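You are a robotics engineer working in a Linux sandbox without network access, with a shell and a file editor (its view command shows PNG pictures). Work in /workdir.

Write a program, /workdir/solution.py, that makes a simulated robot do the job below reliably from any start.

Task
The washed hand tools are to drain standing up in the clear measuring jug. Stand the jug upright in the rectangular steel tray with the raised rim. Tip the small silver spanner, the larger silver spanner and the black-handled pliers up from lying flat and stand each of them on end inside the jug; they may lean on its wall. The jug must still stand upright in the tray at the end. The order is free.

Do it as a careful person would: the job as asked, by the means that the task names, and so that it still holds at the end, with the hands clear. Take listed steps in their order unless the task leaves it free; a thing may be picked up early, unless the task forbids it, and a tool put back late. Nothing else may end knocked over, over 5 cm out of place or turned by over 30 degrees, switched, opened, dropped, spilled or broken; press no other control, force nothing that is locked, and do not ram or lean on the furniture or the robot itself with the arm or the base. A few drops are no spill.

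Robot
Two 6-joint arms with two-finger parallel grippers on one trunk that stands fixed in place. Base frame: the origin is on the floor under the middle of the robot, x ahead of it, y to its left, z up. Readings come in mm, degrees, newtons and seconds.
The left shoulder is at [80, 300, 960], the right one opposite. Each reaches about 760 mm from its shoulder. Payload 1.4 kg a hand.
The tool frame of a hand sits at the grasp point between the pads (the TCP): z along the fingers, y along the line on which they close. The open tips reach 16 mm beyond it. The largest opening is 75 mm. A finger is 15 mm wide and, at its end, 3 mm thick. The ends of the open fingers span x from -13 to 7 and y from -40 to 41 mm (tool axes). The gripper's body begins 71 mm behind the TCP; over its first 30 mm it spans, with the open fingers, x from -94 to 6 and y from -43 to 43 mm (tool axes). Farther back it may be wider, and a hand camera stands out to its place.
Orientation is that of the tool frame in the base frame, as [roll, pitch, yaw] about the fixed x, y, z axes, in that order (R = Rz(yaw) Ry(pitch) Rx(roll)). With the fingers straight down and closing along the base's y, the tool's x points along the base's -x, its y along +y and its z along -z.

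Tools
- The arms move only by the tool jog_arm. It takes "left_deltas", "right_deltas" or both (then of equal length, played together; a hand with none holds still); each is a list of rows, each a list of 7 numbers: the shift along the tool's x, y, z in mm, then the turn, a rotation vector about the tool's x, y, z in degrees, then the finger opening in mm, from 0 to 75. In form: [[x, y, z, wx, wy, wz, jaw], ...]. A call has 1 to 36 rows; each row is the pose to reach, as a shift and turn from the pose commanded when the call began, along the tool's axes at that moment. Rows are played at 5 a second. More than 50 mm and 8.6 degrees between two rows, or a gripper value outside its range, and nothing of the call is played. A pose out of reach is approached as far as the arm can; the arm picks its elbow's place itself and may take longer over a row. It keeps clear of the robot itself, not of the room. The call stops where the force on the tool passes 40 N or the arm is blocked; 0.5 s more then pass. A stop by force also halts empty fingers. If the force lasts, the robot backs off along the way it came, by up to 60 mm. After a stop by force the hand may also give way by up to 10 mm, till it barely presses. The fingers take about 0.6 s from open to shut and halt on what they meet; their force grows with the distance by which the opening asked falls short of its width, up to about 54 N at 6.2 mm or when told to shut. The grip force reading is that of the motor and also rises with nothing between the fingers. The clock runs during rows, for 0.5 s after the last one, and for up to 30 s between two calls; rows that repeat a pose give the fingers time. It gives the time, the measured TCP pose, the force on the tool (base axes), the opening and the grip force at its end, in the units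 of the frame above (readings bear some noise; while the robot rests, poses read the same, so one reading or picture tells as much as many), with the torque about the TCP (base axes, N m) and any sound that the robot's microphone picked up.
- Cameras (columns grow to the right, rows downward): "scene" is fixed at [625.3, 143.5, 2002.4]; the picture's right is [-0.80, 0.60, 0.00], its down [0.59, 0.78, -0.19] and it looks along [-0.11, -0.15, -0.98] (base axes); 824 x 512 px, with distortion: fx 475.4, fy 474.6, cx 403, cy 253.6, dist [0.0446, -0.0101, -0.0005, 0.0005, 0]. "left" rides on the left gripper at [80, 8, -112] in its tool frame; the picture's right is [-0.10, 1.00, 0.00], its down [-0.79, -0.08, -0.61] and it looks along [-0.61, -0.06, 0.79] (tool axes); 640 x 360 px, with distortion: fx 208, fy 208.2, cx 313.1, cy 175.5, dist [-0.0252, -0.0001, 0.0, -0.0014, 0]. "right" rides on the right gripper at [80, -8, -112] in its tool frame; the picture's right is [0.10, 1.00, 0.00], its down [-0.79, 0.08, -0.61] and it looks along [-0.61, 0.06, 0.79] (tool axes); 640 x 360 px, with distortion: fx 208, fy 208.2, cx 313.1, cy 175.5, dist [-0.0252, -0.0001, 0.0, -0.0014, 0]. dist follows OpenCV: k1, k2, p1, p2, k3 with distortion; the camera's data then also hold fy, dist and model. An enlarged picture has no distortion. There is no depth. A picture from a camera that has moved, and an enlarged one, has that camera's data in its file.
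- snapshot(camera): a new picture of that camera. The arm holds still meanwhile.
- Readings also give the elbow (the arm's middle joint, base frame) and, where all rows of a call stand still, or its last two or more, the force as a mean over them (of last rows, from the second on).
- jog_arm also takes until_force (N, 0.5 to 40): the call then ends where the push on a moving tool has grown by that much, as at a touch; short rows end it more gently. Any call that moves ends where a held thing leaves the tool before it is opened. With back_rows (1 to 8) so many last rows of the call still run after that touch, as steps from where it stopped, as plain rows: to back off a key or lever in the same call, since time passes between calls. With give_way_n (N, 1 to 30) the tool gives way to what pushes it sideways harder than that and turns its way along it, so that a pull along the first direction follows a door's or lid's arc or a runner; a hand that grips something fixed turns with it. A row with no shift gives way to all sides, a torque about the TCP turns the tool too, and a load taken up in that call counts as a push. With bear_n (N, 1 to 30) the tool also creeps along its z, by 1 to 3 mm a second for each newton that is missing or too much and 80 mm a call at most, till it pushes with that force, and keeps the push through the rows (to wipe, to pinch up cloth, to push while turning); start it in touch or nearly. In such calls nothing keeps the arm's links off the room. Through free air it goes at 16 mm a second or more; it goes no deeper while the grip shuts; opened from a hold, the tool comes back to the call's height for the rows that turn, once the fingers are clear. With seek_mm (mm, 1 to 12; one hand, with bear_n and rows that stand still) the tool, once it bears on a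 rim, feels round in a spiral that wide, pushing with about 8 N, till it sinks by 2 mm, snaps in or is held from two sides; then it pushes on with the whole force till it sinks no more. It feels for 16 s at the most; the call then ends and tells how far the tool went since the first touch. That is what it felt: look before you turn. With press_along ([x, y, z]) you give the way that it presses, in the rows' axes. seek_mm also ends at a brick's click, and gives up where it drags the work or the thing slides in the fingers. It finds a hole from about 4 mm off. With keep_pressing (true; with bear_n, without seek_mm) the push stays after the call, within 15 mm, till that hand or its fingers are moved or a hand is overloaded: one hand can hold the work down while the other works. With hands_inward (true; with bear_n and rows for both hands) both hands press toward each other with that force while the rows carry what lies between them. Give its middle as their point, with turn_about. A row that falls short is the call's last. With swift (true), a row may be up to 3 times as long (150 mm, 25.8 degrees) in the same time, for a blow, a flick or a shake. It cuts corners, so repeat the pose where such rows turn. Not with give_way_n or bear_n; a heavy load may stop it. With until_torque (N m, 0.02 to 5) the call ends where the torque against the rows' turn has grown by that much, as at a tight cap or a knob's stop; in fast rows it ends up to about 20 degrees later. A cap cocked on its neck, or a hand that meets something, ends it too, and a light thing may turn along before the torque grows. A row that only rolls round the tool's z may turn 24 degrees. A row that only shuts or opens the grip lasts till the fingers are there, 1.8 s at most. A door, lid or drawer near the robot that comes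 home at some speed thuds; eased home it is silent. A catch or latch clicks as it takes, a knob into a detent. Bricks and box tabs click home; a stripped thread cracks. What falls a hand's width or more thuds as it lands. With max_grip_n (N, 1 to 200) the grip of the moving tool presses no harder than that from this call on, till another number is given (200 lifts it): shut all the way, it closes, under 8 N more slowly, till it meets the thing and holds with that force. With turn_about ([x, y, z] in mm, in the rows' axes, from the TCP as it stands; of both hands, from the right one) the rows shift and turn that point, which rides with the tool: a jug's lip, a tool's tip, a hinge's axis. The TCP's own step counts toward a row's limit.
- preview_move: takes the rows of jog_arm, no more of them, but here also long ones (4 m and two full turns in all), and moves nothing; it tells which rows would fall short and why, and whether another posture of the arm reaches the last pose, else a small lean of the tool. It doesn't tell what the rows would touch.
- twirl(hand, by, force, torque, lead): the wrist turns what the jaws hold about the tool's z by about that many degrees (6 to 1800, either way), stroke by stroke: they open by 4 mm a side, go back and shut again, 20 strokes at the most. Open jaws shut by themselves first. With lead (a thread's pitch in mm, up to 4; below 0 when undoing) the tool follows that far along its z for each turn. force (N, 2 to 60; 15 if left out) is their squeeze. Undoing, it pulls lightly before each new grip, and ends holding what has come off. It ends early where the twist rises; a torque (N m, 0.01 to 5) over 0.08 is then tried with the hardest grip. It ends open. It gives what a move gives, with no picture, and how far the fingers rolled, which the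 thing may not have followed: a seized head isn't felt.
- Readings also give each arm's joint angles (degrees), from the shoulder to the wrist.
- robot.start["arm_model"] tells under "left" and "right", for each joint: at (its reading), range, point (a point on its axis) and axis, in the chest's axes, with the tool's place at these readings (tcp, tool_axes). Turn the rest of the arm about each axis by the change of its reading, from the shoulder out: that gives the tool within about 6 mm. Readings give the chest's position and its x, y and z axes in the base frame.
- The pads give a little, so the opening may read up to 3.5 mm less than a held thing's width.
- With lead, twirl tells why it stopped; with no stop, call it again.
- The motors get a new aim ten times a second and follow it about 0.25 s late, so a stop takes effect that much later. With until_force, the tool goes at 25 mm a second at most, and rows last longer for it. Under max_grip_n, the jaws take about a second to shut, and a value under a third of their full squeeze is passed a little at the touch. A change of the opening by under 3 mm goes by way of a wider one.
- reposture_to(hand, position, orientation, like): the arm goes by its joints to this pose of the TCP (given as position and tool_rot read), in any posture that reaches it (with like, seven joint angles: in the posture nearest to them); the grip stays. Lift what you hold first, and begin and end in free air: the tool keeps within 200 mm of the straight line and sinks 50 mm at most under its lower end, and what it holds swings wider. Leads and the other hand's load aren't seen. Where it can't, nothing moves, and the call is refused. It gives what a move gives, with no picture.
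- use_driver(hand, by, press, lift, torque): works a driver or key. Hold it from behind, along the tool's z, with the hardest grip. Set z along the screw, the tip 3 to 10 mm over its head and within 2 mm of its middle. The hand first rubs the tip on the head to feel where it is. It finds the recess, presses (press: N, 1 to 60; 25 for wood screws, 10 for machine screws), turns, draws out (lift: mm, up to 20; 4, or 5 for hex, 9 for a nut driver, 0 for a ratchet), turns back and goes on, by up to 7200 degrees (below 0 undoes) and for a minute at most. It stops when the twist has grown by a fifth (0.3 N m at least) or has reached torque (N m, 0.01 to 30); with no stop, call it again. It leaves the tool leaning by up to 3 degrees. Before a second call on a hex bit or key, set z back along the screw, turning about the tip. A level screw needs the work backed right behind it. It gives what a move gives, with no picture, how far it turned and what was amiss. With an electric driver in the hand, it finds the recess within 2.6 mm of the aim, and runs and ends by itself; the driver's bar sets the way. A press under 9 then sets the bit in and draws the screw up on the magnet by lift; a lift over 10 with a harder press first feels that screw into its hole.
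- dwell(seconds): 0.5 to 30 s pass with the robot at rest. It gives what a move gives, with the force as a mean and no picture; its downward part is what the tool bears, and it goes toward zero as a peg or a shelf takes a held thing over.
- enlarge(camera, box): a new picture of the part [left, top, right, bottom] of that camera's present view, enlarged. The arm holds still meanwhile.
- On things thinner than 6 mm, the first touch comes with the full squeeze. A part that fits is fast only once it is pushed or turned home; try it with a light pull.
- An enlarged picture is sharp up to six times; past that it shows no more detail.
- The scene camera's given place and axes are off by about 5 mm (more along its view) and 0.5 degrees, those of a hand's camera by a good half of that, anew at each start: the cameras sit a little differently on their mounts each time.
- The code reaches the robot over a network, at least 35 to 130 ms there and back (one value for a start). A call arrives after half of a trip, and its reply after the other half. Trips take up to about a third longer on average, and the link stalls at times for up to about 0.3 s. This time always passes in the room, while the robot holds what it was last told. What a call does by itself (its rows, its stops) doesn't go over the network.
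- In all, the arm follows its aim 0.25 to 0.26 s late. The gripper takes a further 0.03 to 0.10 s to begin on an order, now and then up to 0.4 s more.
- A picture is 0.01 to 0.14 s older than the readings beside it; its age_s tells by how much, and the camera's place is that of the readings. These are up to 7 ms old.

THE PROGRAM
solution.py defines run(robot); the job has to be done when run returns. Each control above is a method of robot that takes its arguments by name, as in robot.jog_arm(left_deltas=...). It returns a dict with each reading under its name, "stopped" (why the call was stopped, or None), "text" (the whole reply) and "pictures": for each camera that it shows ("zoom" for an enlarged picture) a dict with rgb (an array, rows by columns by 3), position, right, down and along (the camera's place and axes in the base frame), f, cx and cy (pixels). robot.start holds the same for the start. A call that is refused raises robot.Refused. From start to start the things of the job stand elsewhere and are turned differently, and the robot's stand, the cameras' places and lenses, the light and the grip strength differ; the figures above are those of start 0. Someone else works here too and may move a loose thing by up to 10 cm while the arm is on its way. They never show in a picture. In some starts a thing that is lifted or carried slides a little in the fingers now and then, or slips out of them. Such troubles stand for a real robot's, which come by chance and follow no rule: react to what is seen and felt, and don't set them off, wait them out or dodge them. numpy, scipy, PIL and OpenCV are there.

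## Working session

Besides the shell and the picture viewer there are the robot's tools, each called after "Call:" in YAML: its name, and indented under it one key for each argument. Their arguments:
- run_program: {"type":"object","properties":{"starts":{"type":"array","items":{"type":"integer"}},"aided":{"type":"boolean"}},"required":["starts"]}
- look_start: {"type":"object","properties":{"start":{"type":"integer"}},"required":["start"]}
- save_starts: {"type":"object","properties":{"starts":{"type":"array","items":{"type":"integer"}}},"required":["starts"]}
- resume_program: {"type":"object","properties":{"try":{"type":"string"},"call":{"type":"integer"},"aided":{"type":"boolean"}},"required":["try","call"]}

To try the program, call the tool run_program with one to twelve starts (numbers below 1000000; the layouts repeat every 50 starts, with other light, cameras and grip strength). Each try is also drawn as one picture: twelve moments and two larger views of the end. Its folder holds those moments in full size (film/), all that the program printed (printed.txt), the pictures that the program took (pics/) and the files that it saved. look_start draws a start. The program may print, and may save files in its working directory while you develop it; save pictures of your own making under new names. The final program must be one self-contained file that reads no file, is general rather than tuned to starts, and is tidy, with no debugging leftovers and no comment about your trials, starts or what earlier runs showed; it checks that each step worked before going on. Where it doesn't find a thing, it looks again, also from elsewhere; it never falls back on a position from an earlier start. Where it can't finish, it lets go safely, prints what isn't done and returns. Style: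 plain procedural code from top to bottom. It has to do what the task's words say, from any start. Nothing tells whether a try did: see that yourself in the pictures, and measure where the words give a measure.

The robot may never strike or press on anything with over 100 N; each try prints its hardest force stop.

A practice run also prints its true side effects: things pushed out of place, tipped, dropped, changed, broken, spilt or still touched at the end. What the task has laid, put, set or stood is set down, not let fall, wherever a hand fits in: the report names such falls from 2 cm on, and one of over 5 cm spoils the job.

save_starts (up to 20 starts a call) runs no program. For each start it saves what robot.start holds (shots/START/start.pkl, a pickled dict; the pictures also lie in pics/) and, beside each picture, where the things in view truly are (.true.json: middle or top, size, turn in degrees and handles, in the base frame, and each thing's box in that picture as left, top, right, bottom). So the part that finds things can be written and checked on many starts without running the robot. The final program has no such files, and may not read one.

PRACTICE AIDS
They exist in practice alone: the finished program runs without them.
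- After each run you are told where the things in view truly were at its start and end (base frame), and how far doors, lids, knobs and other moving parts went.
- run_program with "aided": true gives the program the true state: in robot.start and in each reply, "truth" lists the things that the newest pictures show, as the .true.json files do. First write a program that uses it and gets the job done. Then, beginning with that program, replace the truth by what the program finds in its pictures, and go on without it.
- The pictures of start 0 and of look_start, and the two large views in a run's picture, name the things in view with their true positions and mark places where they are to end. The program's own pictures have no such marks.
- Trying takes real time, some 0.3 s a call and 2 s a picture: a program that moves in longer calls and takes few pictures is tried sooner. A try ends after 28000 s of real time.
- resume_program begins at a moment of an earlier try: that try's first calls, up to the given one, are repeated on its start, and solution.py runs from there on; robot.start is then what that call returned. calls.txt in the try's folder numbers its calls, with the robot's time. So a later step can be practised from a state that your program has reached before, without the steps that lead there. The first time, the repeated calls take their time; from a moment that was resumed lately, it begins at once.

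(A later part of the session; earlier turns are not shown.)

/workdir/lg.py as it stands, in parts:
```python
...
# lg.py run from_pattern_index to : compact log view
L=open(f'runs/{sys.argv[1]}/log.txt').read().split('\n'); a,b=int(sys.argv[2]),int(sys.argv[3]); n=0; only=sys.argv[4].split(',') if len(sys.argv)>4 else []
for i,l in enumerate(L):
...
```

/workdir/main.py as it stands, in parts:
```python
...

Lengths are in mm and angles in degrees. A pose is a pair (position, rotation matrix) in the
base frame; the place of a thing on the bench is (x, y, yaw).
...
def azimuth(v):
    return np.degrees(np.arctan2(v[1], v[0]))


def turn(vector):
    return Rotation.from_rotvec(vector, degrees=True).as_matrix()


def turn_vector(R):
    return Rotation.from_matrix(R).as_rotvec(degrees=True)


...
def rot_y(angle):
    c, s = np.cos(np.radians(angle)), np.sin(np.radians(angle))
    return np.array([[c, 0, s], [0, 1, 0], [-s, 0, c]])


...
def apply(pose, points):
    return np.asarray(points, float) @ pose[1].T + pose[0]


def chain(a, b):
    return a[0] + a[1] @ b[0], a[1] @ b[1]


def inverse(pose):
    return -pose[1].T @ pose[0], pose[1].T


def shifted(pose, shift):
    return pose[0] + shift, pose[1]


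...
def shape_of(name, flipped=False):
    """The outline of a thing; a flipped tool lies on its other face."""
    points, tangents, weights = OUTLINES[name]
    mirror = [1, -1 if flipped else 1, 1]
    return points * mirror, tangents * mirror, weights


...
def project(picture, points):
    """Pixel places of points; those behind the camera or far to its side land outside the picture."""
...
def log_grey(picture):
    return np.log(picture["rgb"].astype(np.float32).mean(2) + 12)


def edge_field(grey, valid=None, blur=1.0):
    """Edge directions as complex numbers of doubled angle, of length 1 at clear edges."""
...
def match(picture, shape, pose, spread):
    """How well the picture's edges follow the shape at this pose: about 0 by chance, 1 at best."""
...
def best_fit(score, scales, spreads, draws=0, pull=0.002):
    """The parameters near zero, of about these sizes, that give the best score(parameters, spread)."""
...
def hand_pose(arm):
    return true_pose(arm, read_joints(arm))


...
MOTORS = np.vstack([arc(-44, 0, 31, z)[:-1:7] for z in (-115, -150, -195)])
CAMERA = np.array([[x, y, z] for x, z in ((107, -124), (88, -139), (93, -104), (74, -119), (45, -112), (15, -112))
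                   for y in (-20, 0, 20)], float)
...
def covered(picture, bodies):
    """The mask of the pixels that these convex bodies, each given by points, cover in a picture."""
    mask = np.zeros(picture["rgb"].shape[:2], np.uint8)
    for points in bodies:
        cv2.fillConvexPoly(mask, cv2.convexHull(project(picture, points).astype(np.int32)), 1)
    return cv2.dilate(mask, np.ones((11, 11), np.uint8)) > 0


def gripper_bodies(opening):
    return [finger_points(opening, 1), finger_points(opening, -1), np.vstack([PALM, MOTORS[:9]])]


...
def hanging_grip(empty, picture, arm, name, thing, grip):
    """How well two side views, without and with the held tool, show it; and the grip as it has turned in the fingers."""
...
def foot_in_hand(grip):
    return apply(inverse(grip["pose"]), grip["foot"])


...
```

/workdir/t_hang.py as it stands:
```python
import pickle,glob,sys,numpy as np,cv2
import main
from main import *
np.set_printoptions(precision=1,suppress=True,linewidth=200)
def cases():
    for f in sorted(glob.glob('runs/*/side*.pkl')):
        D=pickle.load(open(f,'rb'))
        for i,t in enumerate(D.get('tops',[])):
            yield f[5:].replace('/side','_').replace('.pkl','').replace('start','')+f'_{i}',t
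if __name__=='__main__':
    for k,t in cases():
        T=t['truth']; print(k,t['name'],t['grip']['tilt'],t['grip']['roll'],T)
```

```bash
cd /workdir; cat > t_hang2.py <<'E'
from t_hang import *
rows=[]
for k,t in cases():
    if t['name']=='pliers': continue
    arm,grip,name,thing,pic,empty=(t[x] for x in('arm','grip','name','thing','picture','empty'))
    fit,seen=hanging_grip(empty,pic,arm,name,thing,grip); H=hand_pose(arm)
    P0,P=chain(H,inverse(grip['pose'])),chain(H,inverse(seen['pose'])); tilt=lambda P: np.degrees(np.arccos(P[1][2,2]))
    print(k,name[:5],f"fit {fit:.2f} plan {tilt(P0):.0f} est {tilt(P):.0f} true {t['truth']['tilt']} foot {np.linalg.norm(foot_in_hand(seen)-foot_in_hand(grip)):.0f}",np.array(t['truth']['centre'])-apply(P0,[0,0,4]), 'flip',thing['flipped'])
    c=project(pic,apply(P0,[0,0,4])).astype(int); S=4
    def crop(im):
        im=np.pad(im,((100,100),(100,100),(0,0))); return cv2.resize(im[c[1]+100-60:c[1]+100+60,c[0]+100-30:c[0]+100+30],None,fx=3,fy=3,interpolation=cv2.INTER_CUBIC)
    a=crop(pic['rgb']); d=np.clip(128+150*(log_grey(pic)-log_grey(empty)),0,255).astype(np.uint8); d=crop(np.dstack([d]*3))
    for PP,col in((P0,(0,255,0)),(P,(255,0,0))):
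        for u in (project(pic,apply(PP,[[-85,0,4],[85,0,4]]))-c+[30,60]+.5)*3: cv2.circle(a,tuple(u.astype(int)),3,col,-1)
    im=np.hstack([a,d]); cv2.putText(im,k[4:],(2,14),0,.5,(255,255,0),1); rows.append(im)
while len(rows)%5: rows.append(0*rows[0])
cv2.imwrite('pics/hang.png',np.vstack([np.hstack(rows[i:i+5]) for i in range(0,len(rows),5)])[...,::-1])
E
python t_hang2.py
```

```text
027_10_1_0 small fit 0.46 plan 100 est 91 true 101 foot 17 [ 0.  -1.4 -1.7] flip False
027_10_1_1 small fit 0.43 plan 102 est 90 true 103 foot 24 [-0.2 -2.1 -0.5] flip False
027_10_2_0 large fit 0.45 plan 102 est 96 true 103 foot 16 [2.  2.1 2. ] flip True
027_10_2_1 large fit 0.46 plan 109 est 113 true 109 foot 11 [ 2.8 -0.2  1.6] flip True
027_10_4_0 large fit 0.45 plan 102 est 112 true 111 foot 25 [  5.9 -11.3   2.9] flip False
027_10_6_0 large fit 0.50 plan 102 est 106 true 105 foot 9 [ 2.7 -3.  -3.6] flip False
027_112_1_0 small fit 0.63 plan 91 est 91 true 92 foot 1 [  4.2 -14.4   1.1] flip False
027_112_2_0 large fit 0.52 plan 99 est 101 true 100 foot 4 [  0.7 -15.6  -0.6] flip False
027_50_3_0 small fit 0.24 plan 92 est 92 true 93 foot 0 [ 7.8 -5.3 -4.6] flip False
027_50_4_0 large fit 0.45 plan 93 est 105 true 93 foot 30 [10.1 -3.1  1.1] flip False
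027_50_4_1 large fit 0.45 plan 88 est 96 true 89 foot 19 [ 9.4 -2.9 -0. ] flip False
027_53_1_0 small fit 0.46 plan 101 est 99 true 100 foot 5 [ 0.6 -3.8  3.9] flip False
027_53_2_0 large fit 0.34 plan 99 est 93 true 99 foot 15 [ 0.9 -1.1  2. ] flip False
027_53_2_1 large fit 0.56 plan 99 est 98 true 99 foot 4 [ 0.9 -1.1  1.9] flip False
027_53_3_0 large fit 0.21 plan 93 est 87 true 94 foot 14 [ 6.4  3.3 -0.6] flip False
027_55_1_0 small fit 0.45 plan 94 est 92 true 96 foot 2 [-1.2  0.1 -2.6] flip False
027_55_2_0 large fit 0.45 plan 106 est 110 true 107 foot 12 [-3.3 -0.8 -2.6] flip False
027_57_1_0 small fit 0.25 plan 89 est 85 true 87 foot 7 [13.4 -3.1 -0.1] flip False
027_57_2_0 large fit 0.13 plan 103 est 87 true 104 foot 36 [16.  -2.8  4.6] flip False
```

View /workdir/pics/hang.png

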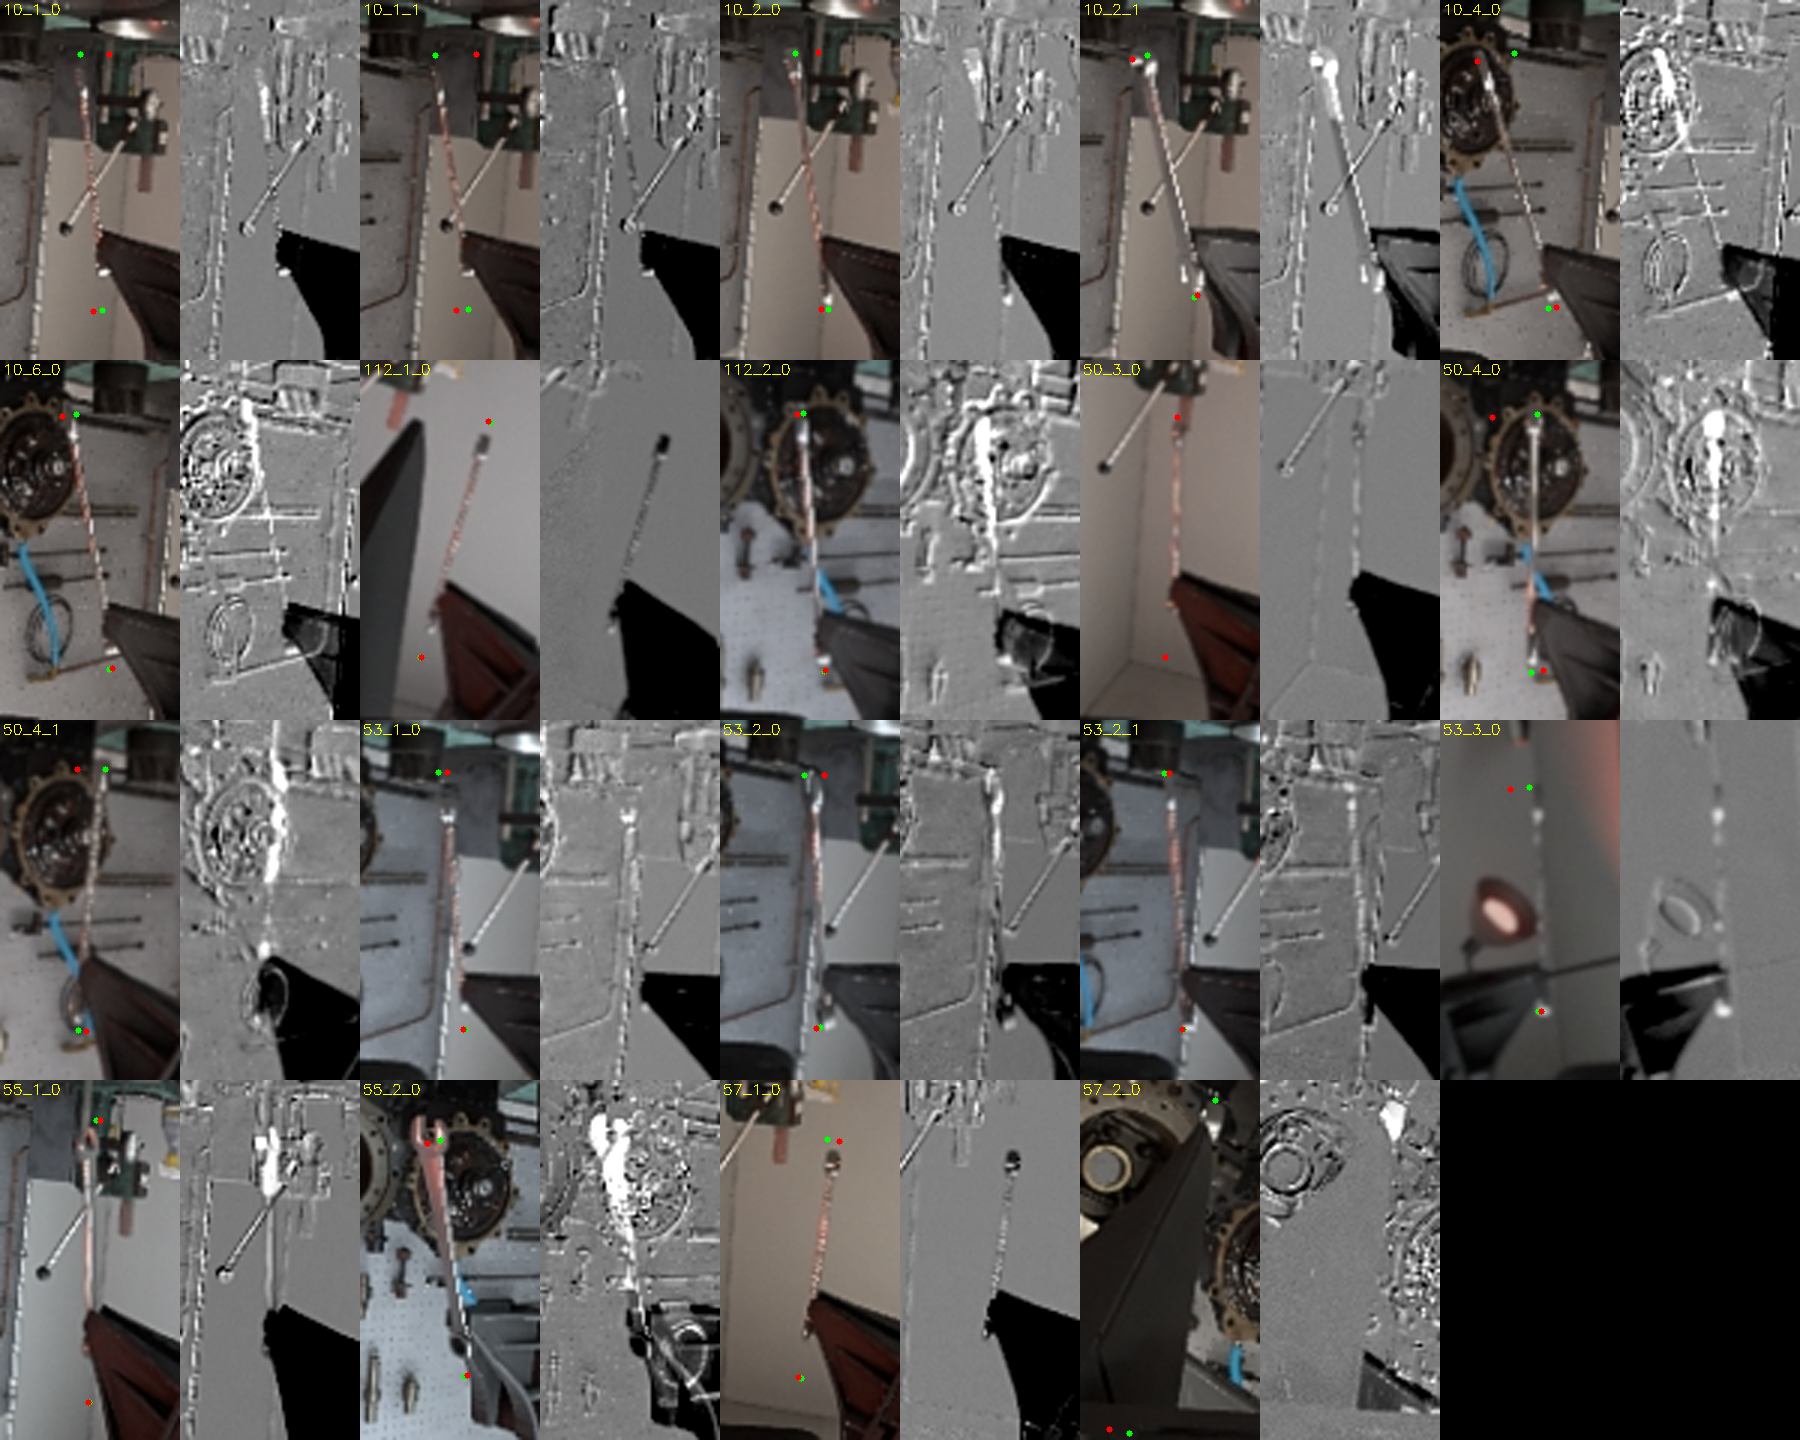

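```bash
cd /workdir; cat > t_hang3.py <<'E'
from t_hang import *
import time
def novelty(empty,picture,hidden):
    """How surely each pixel shows something narrow that the empty view does not, from 0 to 1."""
    old,new=(cv2.GaussianBlur(np.log(p["rgb"].astype(np.float32)+12),(0,0),0.7) for p in (empty,picture))
    warp=cv2.findTransformECC(new.mean(2),old.mean(2),np.eye(2,3,dtype=np.float32),cv2.MOTION_EUCLIDEAN,(3,30,1e-4),(~hidden).astype(np.uint8),1)[1]
    old=cv2.warpAffine(old,warp,old.shape[1::-1],flags=cv2.INTER_CUBIC|cv2.WARP_INVERSE_MAP)
    return old,new,warp
def novelty2(empty,picture,hidden):
    old,new=(cv2.GaussianBlur(np.log(p["rgb"].astype(np.float32)+12),(0,0),0.7) for p in (empty,picture))
    slopes=np.stack(np.gradient((old+new).mean(2)/2),-1)
    diff=(new-old)
    d=diff.mean(2); d=d-cv2.medianBlur(np.clip(128+200*d,0,255).astype(np.uint8),21)/200+128/200
    use=~hidden&(np.abs(d)<0.3)
    sh=np.linalg.lstsq(slopes[use],d[use],rcond=None)[0]
    return sh
if __name__=='__main__':
  rows=[]
  for k,t in cases():
    arm,grip,name,thing,pic,empty=(t[x] for x in('arm','grip','name','thing','picture','empty'))
    H=hand_pose(arm); P0=chain(H,inverse(grip['pose']))
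    holder=covered(pic,[apply(H,body) for body in (*gripper_bodies(10),MOTORS,CAMERA)]); hidden=holder|pic['hidden']
    c=project(pic,apply(P0,[0,0,4])).astype(int)
    far=np.ones(hidden.shape,bool); far[max(c[1]-110,0):c[1]+60,max(c[0]-90,0):c[0]+90]=False
    old,new,warp=novelty(empty,pic,hidden|far)
    print(k,np.round(warp[:,:2]@c+warp[:,2]-c,2).tolist(),novelty2(empty,pic,hidden|far).round(2).tolist(),np.round(pic['position']-empty['position'],1))
    def crop(im):
        im=np.pad(im,((100,100),(100,100),(0,0))); return cv2.resize(im[c[1]+100-60:c[1]+100+60,c[0]+100-45:c[0]+100+45],None,fx=2,fy=2,interpolation=cv2.INTER_CUBIC)
    d=np.clip(128+250*(new-old),0,255).astype(np.uint8); d[hidden]=d[hidden]//3
    im=crop(d); cv2.putText(im,k[4:],(2,14),0,.5,(255,255,0),1); rows.append(im)
  while len(rows)%9: rows.append(0*rows[0])
  cv2.imwrite('pics/hang.png',np.vstack([np.hstack(rows[i:i+9]) for i in range(0,len(rows),9)])[...,::-1])
E
python t_hang3.py
```

```text
027_10_1_0 [0.69, 0.13] [0.1, 0.6] [ 0.4  0.8 -0.2]
027_10_1_1 [0.71, 0.11] [0.11, 0.63] [ 0.5  0.8 -0.3]
027_10_2_0 [0.7, 0.07] [0.1, 0.61] [0.5 0.5 0.1]
027_10_2_1 [0.84, 0.12] [0.11, 0.64] [0.6 0.5 0.1]
027_10_4_0 [0.72, 0.55] [0.48, 0.49] [0.5 0.5 0.6]
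027_10_6_0 [0.7, 0.76] [0.63, 0.44] [0.7 0.4 0.7]
027_10_8_0 [0.76, 0.35] [0.47, 0.51] [0.9 0.7 0.6]
027_112_1_0 [0.56, 0.64] [0.56, 0.41] [ 0.9  0.7 -0. ]
027_112_2_0 [0.97, 1.07] [0.72, 0.76] [0.3 0.1 0.6]
027_112_3_0 [0.38, 0.53] [0.47, 0.36] [0.5 0.5 0.1]
027_50_3_0 [0.37, 0.38] [0.38, 0.38] [0.6 0.8 0.4]
027_50_4_0 [0.6, -0.27] [-0.21, 0.63] [-0.3  0.1 -0.6]
027_50_4_1 [0.74, -0.25] [-0.21, 0.66] [-0.3  0.1 -0.7]
027_50_5_0 [0.32, 0.44] [0.42, 0.39] [1.  0.5 0.4]
027_50_5_1 [0.85, 0.38] [0.44, 0.38] [1.  0.5 0.4]
027_53_1_0 [0.55, 0.35] [0.28, 0.55] [1.3 0.5 0.2]
027_53_2_0 [0.53, 0.36] [0.37, 0.31] [0.2 0.4 0.4]
027_53_2_1 [0.52, 0.43] [0.4, 0.33] [0.2 0.4 0.4]
027_53_3_0 [-0.86, 0.3] [0.24, -0.69] [ 0.8 -0.9  0.1]
027_53_4_0 [0.43, 0.48] [0.42, 0.35] [1.  0.6 0.5]
027_55_1_0 [0.58, 0.54] [0.54, 0.31] [0.4 0.2 0.6]
027_55_2_0 [0.13, 0.41] [0.34, 0.2] [-0.1  0.1 -0.5]
027_55_3_0 [0.63, 0.64] [0.61, 0.24] [0.6 0.3 0.8]
027_57_1_0 [0.75, 0.21] [0.25, 0.46] [0.8 0.6 0.1]
027_57_2_0 [0.39, 0.5] [0.45, 0.29] [-0.4  0.7  0. ]
027_57_4_0 [0.43, 0.35] [0.2, 0.46] [ 0.9  1.1 -0. ]
```

View /workdir/pics/hang.png

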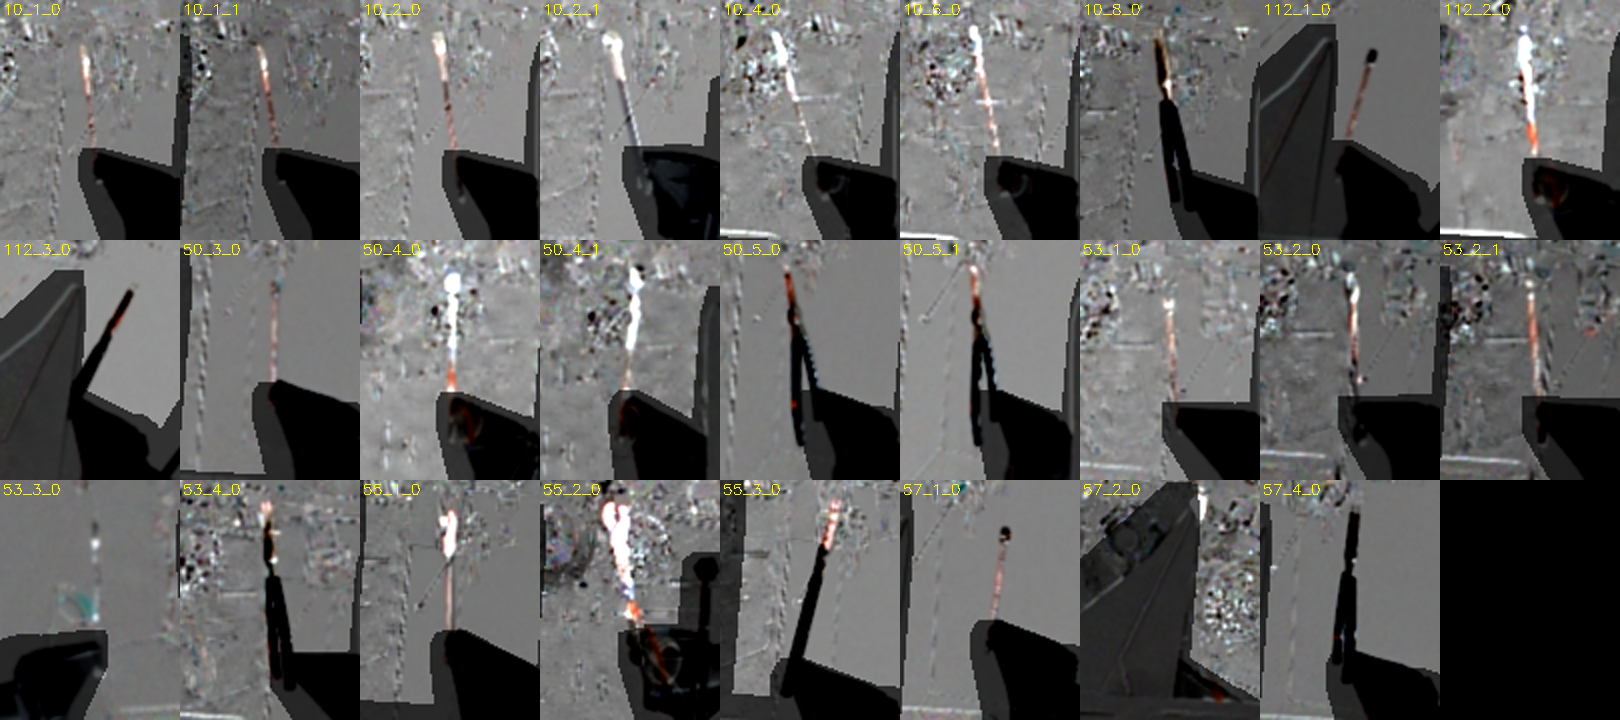

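```bash
cd /workdir; cat > t_hang4.py <<'E'
from t_hang import *
import time
def newcomer(empty, picture, usable):
    """How surely each pixel shows something that the same camera's empty view does not, from 0 to 1."""
    old, new = (cv2.GaussianBlur(np.log(p["rgb"].astype(np.float32) + 12), (0, 0), 0.7) for p in (empty, picture))
    for _ in range(3):
        slopes, change = np.stack(np.gradient((old + new).mean(2) / 2)[::-1], -1), (new - old).mean(2)
        still = usable & (np.abs(change) < 0.3)
        creep = np.linalg.lstsq(slopes[still], -change[still], rcond=None)[0]
        old = cv2.warpAffine(old, np.c_[np.eye(2), creep], old.shape[1::-1], flags=cv2.INTER_CUBIC, borderMode=cv2.BORDER_REPLICATE)
    change = new - old - np.median((new - old)[usable], axis=0)
    size = np.maximum(np.abs(change.mean(2)), 1.5 * np.ptp(change, axis=2))
    texture = cv2.GaussianBlur(np.hypot(*np.gradient(old.mean(2))), (0, 0), 1.5)
    return size ** 2 / (size ** 2 + (A + B * texture) ** 2)

def hanging(empty, picture, arm, name, thing, grip):
    hand, lying, pivot = hand_pose(arm), inverse(grip["pose"]), np.array([0, 0, 14.0])
    hidden = picture["hidden"] | covered(picture, [apply(hand, body) for body in (*gripper_bodies(10), MOTORS, CAMERA)])
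    near = covered(picture, [hand[0] + 170 * np.vstack([np.eye(3), -np.eye(3)])]) & ~hidden
    new = newcomer(empty, picture, near) * ~hidden
    maps = {spread: cv2.GaussianBlur(new, (0, 0), spread) - cv2.GaussianBlur(new, (0, 0), 8) for spread in (2, 0.8)}
    points = shape_of(name, thing["flipped"])[0][::2]
    points = points[np.linalg.norm(apply(lying, points) - pivot, axis=1) > 25]

    def turned(x):
        R = rot_y(-x[0]) @ turn(x[1] * lying[1][:, 0])
        return chain((pivot - R @ pivot, R), lying)

    def score(x, spread):
        pixels = project(picture, apply(chain(hand, turned(x)), points) + x[2] * picture["right"] + x[3] * picture["down"])
        return map_coordinates(maps[spread], pixels[:, ::-1].T, order=1).mean()

    x, fit = best_fit(score, (16, 25 if name == "pliers" else 2, 6, 5), (2, 0.8), 1500, 0.004)
    return fit, {**grip, "pose": inverse(turned(x))}, new
A,B=float(sys.argv[1]),float(sys.argv[2])
if __name__=='__main__':
  rows=[]
  for k,t in cases():
    arm,grip,name,thing,pic,empty=(t[x] for x in('arm','grip','name','thing','picture','empty'))
    H=hand_pose(arm); P0=chain(H,inverse(grip['pose'])); tilt=lambda P: np.degrees(np.arccos(P[1][2,2]))
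    t0=time.time(); fit,seen,new=hanging(empty,pic,arm,name,thing,grip); P=chain(H,inverse(seen['pose'])); dt=time.time()-t0
    o=[]
    for d in (-30,-12,12,30):
        R=rot_y(d); pv=np.array([0,0,14.]); g2={**grip,'pose':inverse(chain((pv-R@pv,R),inverse(grip['pose'])))}
        f2,s2,_=hanging(empty,pic,arm,name,thing,g2); o.append(f"{f2:.2f}/{np.linalg.norm(foot_in_hand(s2)-foot_in_hand(seen)):.0f}")
    print(k[4:],name[:5],f"fit {fit:.2f} plan {tilt(P0):.0f} est {tilt(P):.0f} true {t['truth']['tilt']} foot {np.linalg.norm(foot_in_hand(seen)-foot_in_hand(grip)):.0f} {dt:.1f}s",*o)
    c=project(pic,apply(P0,[0,0,4])).astype(int)
    im=np.pad(np.dstack([(new*255).astype(np.uint8)]*3),((100,100),(100,100),(0,0))); im=cv2.resize(im[c[1]+40:c[1]+160,c[0]+55:c[0]+145],None,fx=2,fy=2)
    cv2.putText(im,k[4:],(2,14),0,.5,(255,255,0),1); rows.append(im)
  while len(rows)%9: rows.append(0*rows[0])
  cv2.imwrite('pics/hang.png',np.vstack([np.hstack(rows[i:i+9]) for i in range(0,len(rows),9)])[...,::-1])
E
python t_hang4.py 0.08 2.5
```

```text
10_1_0 small fit 0.42 plan 100 est 101 true 101 foot 3 0.2s 0.42/0 0.42/0 0.42/0 0.42/1
10_1_1 small fit 0.47 plan 102 est 103 true 103 foot 1 0.2s 0.47/1 0.47/0 0.47/0 0.47/0
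10_2_0 large fit 0.39 plan 102 est 104 true 103 foot 5 0.2s 0.39/0 0.39/0 0.39/0 0.39/0
10_2_1 large fit 0.35 plan 109 est 111 true 109 foot 5 0.2s 0.35/1 0.35/0 0.35/0 0.35/1
10_4_0 large fit 0.31 plan 102 est 112 true 111 foot 24 0.2s 0.31/0 0.31/0 0.31/0 0.31/0
10_6_0 large fit 0.24 plan 102 est 106 true 105 foot 10 0.2s 0.24/0 0.24/0 0.24/0 0.24/0
10_8_0 plier fit 0.43 plan 99 est 103 true 102 foot 10 0.2s 0.43/1 0.43/1 0.43/0 0.46/11
112_1_0 small fit 0.53 plan 91 est 92 true 92 foot 3 0.2s 0.53/1 0.53/1 0.53/1 0.53/1
112_2_0 large fit 0.43 plan 99 est 100 true 100 foot 2 0.2s 0.43/0 0.43/0 0.43/0 0.43/0
112_3_0 plier fit 0.47 plan 80 est 82 true 80 foot 2 0.2s 0.47/0 0.47/0 0.47/0 0.47/0
50_3_0 small fit 0.40 plan 92 est 95 true 93 foot 6 0.2s 0.40/0 0.40/0 0.40/1 0.39/3
50_4_0 large fit 0.36 plan 93 est 94 true 93 foot 3 0.2s 0.36/0 0.36/0 0.36/0 0.36/0
50_4_1 large fit 0.26 plan 88 est 91 true 89 foot 5 0.2s 0.26/0 0.26/0 0.26/0 0.26/1
50_5_0 plier fit 0.49 plan 94 est 101 true 101 foot 27 0.2s 0.49/0 0.57/21 0.57/21 0.49/0
50_5_1 plier fit 0.47 plan 91 est 99 true 98 foot 28 0.2s 0.47/0 0.54/20 0.54/20 0.47/0
53_1_0 small fit 0.30 plan 101 est 100 true 100 foot 3 0.2s 0.30/0 0.30/0 0.30/0 0.30/1
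53_2_0 large fit 0.24 plan 99 est 97 true 99 foot 5 0.2s 0.24/0 0.24/0 0.24/0 0.24/0
53_2_1 large fit 0.34 plan 99 est 100 true 99 foot 1 0.2s 0.34/0 0.34/0 0.34/0 0.34/1
53_3_0 large fit 0.16 plan 93 est 95 true 94 foot 5 0.2s 0.16/0 0.16/0 0.16/0 0.16/0
53_4_0 plier fit 0.39 plan 99 est 106 true 100 foot 10 0.2s 0.39/1 0.39/1 0.39/1 0.39/4
55_1_0 small fit 0.36 plan 94 est 95 true 96 foot 2 0.2s 0.36/0 0.36/0 0.36/0 0.36/0
55_2_0 large fit 0.25 plan 106 est 109 true 107 foot 9 0.2s 0.25/1 0.25/0 0.25/0 0.25/1
55_3_0 plier fit 0.50 plan 80 est 80 true 81 foot 1 0.2s 0.50/1 0.50/0 0.50/0 0.50/0
57_1_0 small fit 0.49 plan 89 est 88 true 87 foot 3 0.2s 0.49/1 0.49/0 0.49/0 0.49/1
57_2_0 large fit 0.12 plan 103 est 102 true 104 foot 2 0.2s 0.12/1 0.12/0 0.12/1 0.12/2
57_4_0 plier fit 0.51 plan 87 est 90 true 89 foot 13 0.2s 0.51/0 0.51/0 0.51/0 0.51/1
```

View /workdir/pics/hang.png

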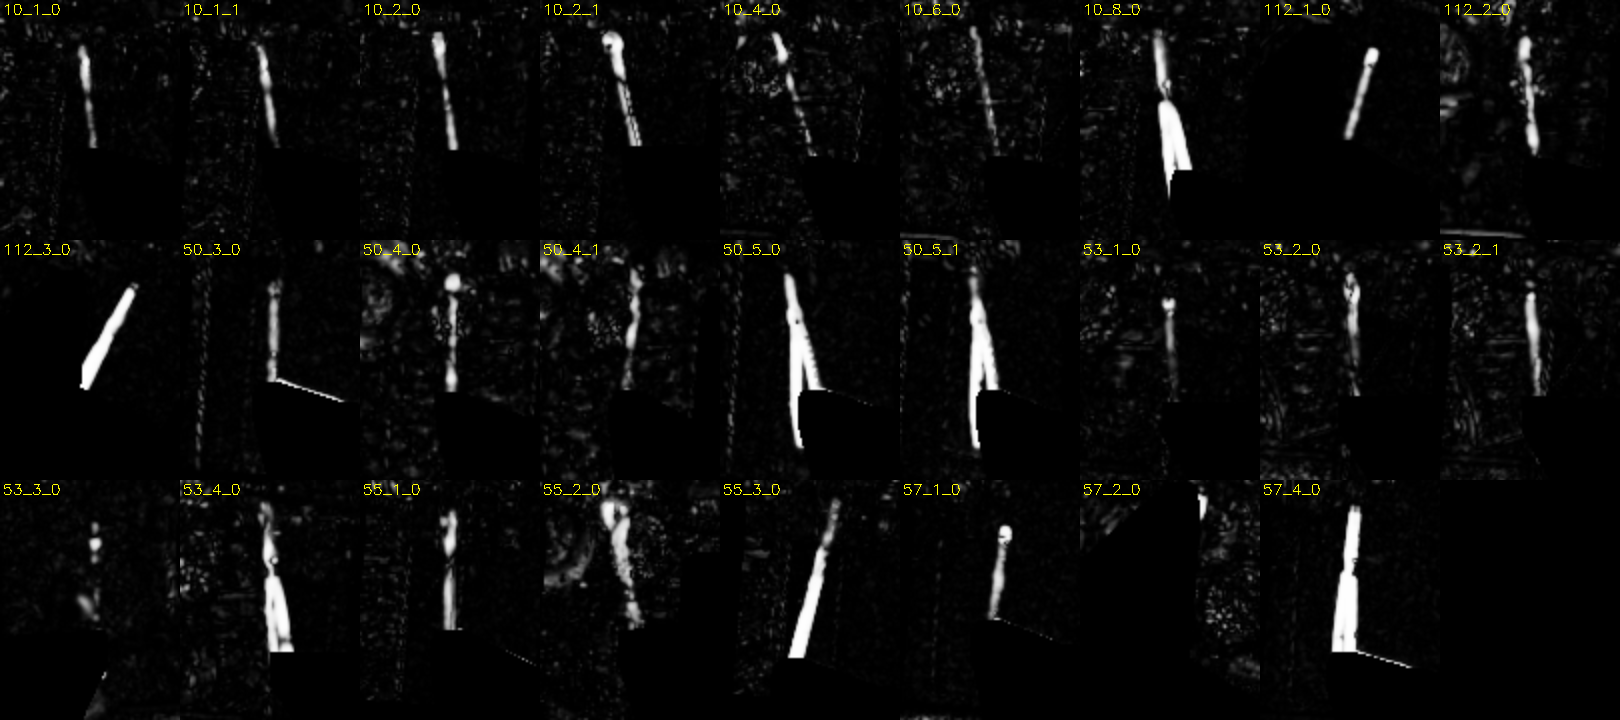

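```bash
cd /workdir; python - <<'E'
s=open('t_hang4.py').read()
s=s.replace('''    points = shape_of(name, thing["flipped"])[0][::2]
''','''    change = {**picture, "hidden": cv2.dilate(hidden.astype(np.uint8), np.ones((5, 5))) > 0, "edges": {0: edge_field(new * G)}}
    shape = shape_of(name, thing["flipped"])
    points = shape[0][::2]
''')
s=s.replace('''        pixels = project(picture, apply(chain(hand, turned(x)), points) + x[2] * picture["right"] + x[3] * picture["down"])
        return map_coordinates(maps[spread], pixels[:, ::-1].T, order=1).mean()''','''        pose = shifted(chain(hand, turned(x)), x[2] * picture["right"] + x[3] * picture["down"])
        pixels = project(picture, apply(pose, points))
        return map_coordinates(maps[spread], pixels[:, ::-1].T, order=1).mean() + W * match(change, shape, pose, spread)''')
s=s.replace("A,B=float(sys.argv[1]),float(sys.argv[2])","A,B=0.08,2.5; W,G=float(sys.argv[1]),float(sys.argv[2])")
s=s.replace("    arm,grip,name,thing,pic,empty=","    if len(sys.argv)>3 and t['name']!='pliers': continue\n    arm,grip,name,thing,pic,empty=")
s=s.replace("""{dt:.1f}s",*o)""","""{dt:.1f}s",*o,turn_vector(seen['pose'][1].T@grip['pose'][1]), 'yaw',round(azimuth(P[1][:,0])),t['truth']['yaw'], 'old',turn_vector(hanging_grip(empty,pic,arm,name,thing,grip)[1]['pose'][1].T@grip['pose'][1]))""")
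open('t_hang5.py','w').write(s)
E
python t_hang5.py 0 0.3 p; echo; python t_hang5.py 0.5 0.1 p; echo; python t_hang5.py 1 0.3 p
```

```text
10_8_0 plier fit 0.43 plan 99 est 103 true 102 foot 10 0.5s 0.43/1 0.43/1 0.43/0 0.46/11 [ 0.6 -3.7  0.3] yaw -45 -35.0 old [-10.8  -5.7  -5.4]
112_3_0 plier fit 0.47 plan 80 est 82 true 80 foot 2 0.5s 0.47/0 0.47/0 0.47/0 0.47/0 [ 5.4 -1.9  0.9] yaw -169 169.0 old [ 4.9 -0.1  0.7]
50_5_0 plier fit 0.49 plan 94 est 101 true 101 foot 27 0.5s 0.49/0 0.57/21 0.57/21 0.49/0 [-10.6  -8.4  -5.9] yaw -29 -45.0 old [ 9.3 -9.6  5.2]
50_5_1 plier fit 0.47 plan 91 est 99 true 98 foot 28 0.6s 0.47/0 0.54/20 0.54/20 0.47/0 [-11.5  -8.5  -6.5] yaw -31 -51.0 old [ 7.6 -9.6  4.2]
53_4_0 plier fit 0.39 plan 99 est 106 true 100 foot 10 0.6s 0.39/1 0.39/1 0.39/1 0.39/4 [-14.6  -6.6  -2.9] yaw -47 -54.0 old [-12.5  -1.2  -1.8]
55_3_0 plier fit 0.50 plan 80 est 80 true 81 foot 1 0.6s 0.50/1 0.50/0 0.50/0 0.50/0 [4.9 0.4 0.6] yaw -177 179.0 old [ 3.1 -0.5  0.4]
57_4_0 plier fit 0.51 plan 87 est 90 true 89 foot 13 0.5s 0.51/0 0.51/0 0.51/0 0.51/1 [ 9.3 -3.1  2.9] yaw -118 -150.0 old [-0.4 -3.5 -0.1]

10_8_0 plier fit 0.69 plan 99 est 111 true 102 foot 25 0.5s 0.69/1 0.70/1 0.73/24 0.74/25 [-11.5 -11.9  -6.6] yaw -38 -35.0 old [-10.8  -5.7  -5.4]
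112_3_0 plier fit 0.82 plan 80 est 82 true 80 foot 2 0.5s 0.82/1 0.82/0 0.82/0 0.82/0 [ 5.2 -1.8  0.9] yaw -169 169.0 old [ 4.9 -0.1  0.7]
50_5_0 plier fit 0.74 plan 94 est 102 true 101 foot 31 0.5s 0.74/1 0.90/24 0.90/24 0.74/0 [-13.9  -8.9  -7.9] yaw -28 -45.0 old [ 9.3 -9.6  5.2]
50_5_1 plier fit 0.70 plan 91 est 99 true 98 foot 32 0.5s 0.70/4 0.85/23 0.85/22 0.69/1 [-15.   -9.1  -8.6] yaw -30 -51.0 old [ 7.6 -9.6  4.2]
53_4_0 plier fit 0.69 plan 99 est 99 true 100 foot 5 0.5s 0.69/1 0.69/0 0.70/2 0.70/2 [-11.2  -0.2  -1.5] yaw -56 -54.0 old [-12.5  -1.2  -1.8]
55_3_0 plier fit 0.81 plan 80 est 81 true 81 foot 5 0.5s 0.84/4 0.84/4 0.83/3 0.84/4 [ 6.2 -0.6  0.8] yaw -176 179.0 old [ 3.1 -0.5  0.4]
57_4_0 plier fit 0.88 plan 87 est 88 true 89 foot 3 0.5s 0.88/1 0.88/0 0.88/1 0.87/0 [ 0.7 -1.2  0.2] yaw -145 -150.0 old [-0.4 -3.5 -0.1]

10_8_0 plier fit 1.07 plan 99 est 111 true 102 foot 24 0.5s 1.07/3 1.07/3 1.07/3 1.12/23 [-12.1 -11.5  -6.9] yaw -38 -35.0 old [-10.8  -5.7  -5.4]
112_3_0 plier fit 1.27 plan 80 est 81 true 80 foot 1 0.5s 1.27/0 1.27/0 1.27/0 1.27/0 [ 5.  -1.4  0.8] yaw -170 169.0 old [ 4.9 -0.1  0.7]
50_5_0 plier fit 1.18 plan 94 est 109 true 101 foot 35 0.5s 1.18/0 1.33/25 1.32/25 1.03/2 [ 10.1 -15.7   6.4] yaw -26 -45.0 old [ 9.3 -9.6  5.2]
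50_5_1 plier fit 1.13 plan 91 est 105 true 98 foot 34 0.5s 1.13/0 1.23/20 1.23/20 1.23/20 [  7.7 -14.9   4.8] yaw -27 -51.0 old [ 7.6 -9.6  4.2]
53_4_0 plier fit 1.07 plan 99 est 99 true 100 foot 6 0.5s 1.07/0 1.07/2 1.07/2 1.07/2 [-12.2   0.1  -1.6] yaw -56 -54.0 old [-12.5  -1.2  -1.8]
55_3_0 plier fit 1.25 plan 80 est 80 true 81 foot 2 0.5s 1.25/0 1.25/1 1.24/0 1.24/1 [ 3.5 -0.3  0.5] yaw -176 179.0 old [ 3.1 -0.5  0.4]
57_4_0 plier fit 1.33 plan 87 est 88 true 89 foot 2 0.5s 1.20/16 1.33/1 1.33/0 1.33/1 [-0.4 -0.8 -0.1] yaw -150 -150.0 old [-0.4 -3.5 -0.1]
```

```bash
cd /workdir; sed -i 's/(2, 0.8), 1500, 0.004)/(2, 0.8), 8000, 0.004)/' t_hang5.py; sed -i 's/(16, 25 if name == "pliers" else 2, 6, 5)/(16, 14 if name == "pliers" else 2, 6, 4)/' t_hang5.py; python t_hang5.py 0 0.3 p; echo; python t_hang5.py 0.4 0.1 
```

```text
10_8_0 plier fit 0.43 plan 99 est 103 true 102 foot 11 1.9s 0.43/0 0.43/0 0.43/0 0.43/0 [ 1.2 -3.9  0.6] yaw -45 -35.0 old [-10.8  -5.7  -5.4]
112_3_0 plier fit 0.47 plan 80 est 82 true 80 foot 2 1.8s 0.47/0 0.47/0 0.47/0 0.47/0 [ 5.4 -1.9  0.9] yaw -169 169.0 old [ 4.9 -0.1  0.7]
50_5_0 plier fit 0.49 plan 94 est 101 true 101 foot 28 2.0s 0.49/0 0.49/0 0.56/21 0.57/21 [-10.9  -8.4  -6.1] yaw -29 -45.0 old [ 9.3 -9.6  5.2]
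50_5_1 plier fit 0.47 plan 91 est 99 true 98 foot 28 1.9s 0.54/20 0.54/19 0.54/20 0.54/19 [-11.5  -8.5  -6.5] yaw -31 -51.0 old [ 7.6 -9.6  4.2]
53_4_0 plier fit 0.39 plan 99 est 106 true 100 foot 12 2.0s 0.39/0 0.39/5 0.39/5 0.39/5 [-13.5  -6.9  -2.7] yaw -47 -54.0 old [-12.5  -1.2  -1.8]
55_3_0 plier fit 0.50 plan 80 est 80 true 81 foot 1 1.8s 0.50/0 0.50/0 0.50/0 0.50/0 [4.6 0.3 0.6] yaw -177 179.0 old [ 3.1 -0.5  0.4]
57_4_0 plier fit 0.51 plan 87 est 90 true 89 foot 12 1.8s 0.51/1 0.51/1 0.51/0 0.51/0 [ 8.8 -3.   2.7] yaw -120 -150.0 old [-0.4 -3.5 -0.1]

10_1_0 small fit 0.58 plan 100 est 100 true 101 foot 1 1.6s 0.57/2 0.58/0 0.58/0 0.58/1 [-0.2 -0.4 -0.1] yaw -28 -27.0 old [-1.6  8.4 -0.6]
10_1_1 small fit 0.64 plan 102 est 104 true 103 foot 3 1.6s 0.64/0 0.64/0 0.64/0 0.64/1 [-0.1 -1.7 -0. ] yaw -27 -27.0 old [-0.7 11.9 -0.2]
10_2_0 large fit 0.55 plan 102 est 107 true 103 foot 11 1.7s 0.55/0 0.55/0 0.55/0 0.55/1 [-0.7 -4.7 -0.4] yaw 153 167.0 old [-3.3  6.5 -1.2]
10_2_1 large fit 0.54 plan 109 est 110 true 109 foot 4 1.7s 0.54/0 0.54/0 0.54/0 0.54/0 [-0.9 -1.5 -0.4] yaw 120 128.0 old [-1.4 -4.6 -0.7]
10_4_0 large fit 0.40 plan 102 est 112 true 111 foot 24 1.7s 0.40/3 0.40/2 0.40/2 0.40/2 [ 0.1 -9.7  0. ] yaw -44 -47.0 old [ -0.3 -10.   -0.2]
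10_6_0 large fit 0.40 plan 102 est 103 true 105 foot 4 1.6s 0.40/5 0.40/0 0.41/0 0.41/1 [ 0.5 -1.5  0.2] yaw -45 -44.0 old [-1.2 -3.8 -0.6]
10_8_0 plier fit 0.67 plan 99 est 101 true 102 foot 1 2.0s 0.63/25 0.67/0 0.67/0 0.67/0 [-9.9 -1.7 -4.5] yaw -46 -35.0 old [-10.8  -5.7  -5.4]
112_1_0 small fit 0.71 plan 91 est 90 true 92 foot 1 1.7s 0.70/9 0.70/4 0.71/1 0.71/1 [-2.7  0.6 -1.2] yaw 141 151.0 old [-1.8 -0.6 -0.8]
112_2_0 large fit 0.56 plan 99 est 98 true 100 foot 3 1.7s 0.55/5 0.56/1 0.56/0 0.56/0 [-0.4  1.3 -0.2] yaw -55 -63.0 old [-0.1 -1.7 -0.1]
112_3_0 plier fit 0.74 plan 80 est 82 true 80 foot 2 1.8s 0.74/0 0.74/0 0.74/0 0.74/0 [ 5.2 -1.9  0.9] yaw -169 169.0 old [ 4.9 -0.1  0.7]
50_3_0 small fit 0.62 plan 92 est 93 true 93 foot 2 1.8s 0.62/1 0.62/1 0.62/0 0.62/0 [ 1.6 -0.8  0.5] yaw -6 -21.0 old [ 0.  -0.1  0. ]
50_4_0 large fit 0.40 plan 93 est 92 true 93 foot 1 1.8s 0.40/0 0.40/0 0.40/0 0.40/0 [-0.8  0.4 -0.4] yaw 127 142.0 old [ -0.1 -12.7  -0. ]
50_4_1 large fit 0.39 plan 88 est 93 true 89 foot 12 1.7s 0.39/2 0.39/1 0.39/0 0.39/0 [ 0.2 -5.   0.1] yaw 147 -69.0 old [ 4.4 -7.8  2.3]
50_5_0 plier fit 0.78 plan 94 est 100 true 101 foot 12 1.9s 0.83/6 0.83/6 0.83/6 0.83/6 [ 7.6 -6.2  3.9] yaw -32 -45.0 old [ 9.3 -9.6  5.2]
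50_5_1 plier fit 0.78 plan 91 est 95 true 98 foot 9 2.0s 0.78/0 0.78/1 0.78/0 0.78/0 [ 6.  -4.6  3. ] yaw -43 -51.0 old [ 7.6 -9.6  4.2]
53_1_0 small fit 0.40 plan 101 est 99 true 100 foot 4 1.7s 0.40/1 0.40/1 0.40/0 0.41/9 [-0.3  1.9 -0.1] yaw 147 136.0 old [-1.3  2.2 -0.3]
53_2_0 large fit 0.37 plan 99 est 99 true 99 foot 1 1.8s 0.37/0 0.37/0 0.37/0 0.37/0 [0.5 0.4 0.1] yaw -51 -56.0 old [-2.1  5.9 -0.3]
53_2_1 large fit 0.47 plan 99 est 102 true 99 foot 7 1.8s 0.47/0 0.47/0 0.47/0 0.47/13 [ 0.2 -2.7  0.1] yaw -34 -38.0 old [-0.7  1.5 -0.1]
53_3_0 large fit 0.18 plan 93 est 94 true 94 foot 2 1.7s 0.18/0 0.18/1 0.18/0 0.18/5 [-0.4 -0.9 -0.1] yaw 20 12.0 old [0.3 5.5 0.1]
53_4_0 plier fit 0.63 plan 99 est 99 true 100 foot 6 1.9s 0.63/0 0.63/0 0.63/0 0.63/1 [-11.6   0.2  -1.6] yaw -56 -54.0 old [-12.5  -1.2  -1.8]
55_1_0 small fit 0.58 plan 94 est 94 true 96 foot 2 1.7s 0.58/0 0.58/0 0.58/0 0.58/1 [ 3.3 -0.8  1.5] yaw 10 -14.0 old [1.8 1.1 0.8]
55_2_0 large fit 0.47 plan 106 est 111 true 107 foot 14 1.9s 0.47/1 0.47/0 0.47/0 0.47/0 [-1.4 -5.8 -0.5] yaw -100 -92.0 old [ 1.8 -4.8  0.7]
55_3_0 plier fit 0.76 plan 80 est 80 true 81 foot 1 2.1s 0.76/0 0.76/0 0.76/0 0.76/0 [3.3 0.4 0.4] yaw -177 179.0 old [ 3.1 -0.5  0.4]
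57_1_0 small fit 0.64 plan 89 est 89 true 87 foot 1 1.7s 0.64/1 0.64/0 0.64/1 0.64/3 [ 0.1 -0.5  0. ] yaw 3 -9.0 old [1.4 3.5 0.4]
57_2_0 large fit 0.14 plan 103 est 102 true 104 foot 3 1.7s 0.14/2 0.15/3 0.14/3 0.14/0 [-1.   1.1 -0.4] yaw 106 113.0 old [-0.5 15.3 -0.1]
57_4_0 plier fit 0.80 plan 87 est 88 true 89 foot 2 1.9s 0.80/0 0.80/0 0.80/0 0.80/0 [-0.3 -1.  -0.1] yaw -147 -150.0 old [-0.4 -3.5 -0.1]
```

```bash
cd /workdir; python - <<'E'
s=open('t_hang5.py').read()
s=s.replace("R = rot_y(-x[0]) @ turn(x[1] * lying[1][:, 0])","R = rot_y(-x[0]) @ turn((x[1] + SG * grip['roll']) * lying[1][:, 0])")
s=s.replace('(16, 14 if name == "pliers" else 2, 6, 4)','(16, 4, 6, 4)').replace('8000','3000')
s=s.replace("A,B=0.08,2.5;","SG=float(sys.argv[3]); A,B=0.08,2.5;").replace("len(sys.argv)>3","len(sys.argv)>4").replace("'old',","'roll',grip['roll'],thing['flipped'],'old',")
open('t_hang6.py','w').write(s)
E
python t_hang6.py 0 0.1 1 p;echo;  python t_hang6.py 0 0.1 -1 p
```

```text
10_8_0 plier fit 0.46 plan 99 est 100 true 102 foot 1 0.9s 0.46/0 0.46/0 0.46/0 0.46/0 [-8.2 -1.3 -3.7] yaw -47 -35.0 roll -10 False old [-10.8  -5.7  -5.4]
112_3_0 plier fit 0.46 plan 80 est 82 true 80 foot 2 0.8s 0.46/0 0.46/0 0.46/0 0.46/0 [ 8.3 -2.4  1.4] yaw -168 169.0 roll 10 False old [ 4.9 -0.1  0.7]
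50_5_0 plier fit 0.57 plan 94 est 98 true 101 foot 6 0.8s 0.57/0 0.57/0 0.57/0 0.57/0 [ 7.9 -4.1  3.9] yaw -36 -45.0 roll 10 False old [ 9.3 -9.6  5.2]
50_5_1 plier fit 0.55 plan 91 est 95 true 98 foot 8 0.8s 0.55/0 0.55/0 0.55/0 0.55/0 [ 7.  -4.7  3.6] yaw -43 -51.0 roll 10 False old [ 7.6 -9.6  4.2]
53_4_0 plier fit 0.39 plan 99 est 106 true 100 foot 13 0.8s 0.39/0 0.39/0 0.39/0 0.39/0 [-12.1  -6.9  -2.4] yaw -47 -54.0 roll -10 False old [-12.5  -1.2  -1.8]
55_3_0 plier fit 0.49 plan 80 est 81 true 81 foot 0 0.8s 0.49/0 0.49/0 0.49/0 0.49/0 [-2.6 -0.5 -0.3] yaw -175 179.0 roll -10 False old [ 3.1 -0.5  0.4]
57_4_0 plier fit 0.52 plan 87 est 88 true 89 foot 4 0.8s 0.50/13 0.52/0 0.52/0 0.52/1 [ 1.  -1.2  0.3] yaw -146 -150.0 roll 0 False old [-0.4 -3.5 -0.1]

10_8_0 plier fit 0.43 plan 99 est 103 true 102 foot 15 0.8s 0.43/0 0.43/0 0.43/0 0.43/0 [ 4.5 -4.7  2.2] yaw -44 -35.0 roll -10 False old [-10.8  -5.7  -5.4]
112_3_0 plier fit 0.45 plan 80 est 82 true 80 foot 5 0.8s 0.45/0 0.45/0 0.44/1 0.45/0 [-1.1 -1.9 -0.2] yaw -168 169.0 roll 10 False old [ 4.9 -0.1  0.7]
50_5_0 plier fit 0.49 plan 94 est 101 true 101 foot 27 0.8s 0.49/0 0.49/0 0.49/0 0.49/1 [-10.6  -8.3  -5.9] yaw -29 -45.0 roll 10 False old [ 9.3 -9.6  5.2]
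50_5_1 plier fit 0.47 plan 91 est 99 true 98 foot 28 0.8s 0.47/0 0.47/0 0.47/0 0.47/0 [-10.8  -8.4  -6. ] yaw -31 -51.0 roll 10 False old [ 7.6 -9.6  4.2]
53_4_0 plier fit 0.38 plan 99 est 102 true 100 foot 10 0.8s 0.38/0 0.38/0 0.38/0 0.38/1 [ 3.1 -3.1  0.5] yaw -52 -54.0 roll -10 False old [-12.5  -1.2  -1.8]
55_3_0 plier fit 0.50 plan 80 est 80 true 81 foot 4 0.7s 0.50/0 0.50/0 0.50/0 0.50/1 [ 7.2 -0.2  0.9] yaw -177 179.0 roll -10 False old [ 3.1 -0.5  0.4]
57_4_0 plier fit 0.52 plan 87 est 88 true 89 foot 4 0.8s 0.50/13 0.52/0 0.52/0 0.52/1 [ 1.  -1.2  0.3] yaw -146 -150.0 roll 0 False old [-0.4 -3.5 -0.1]
```

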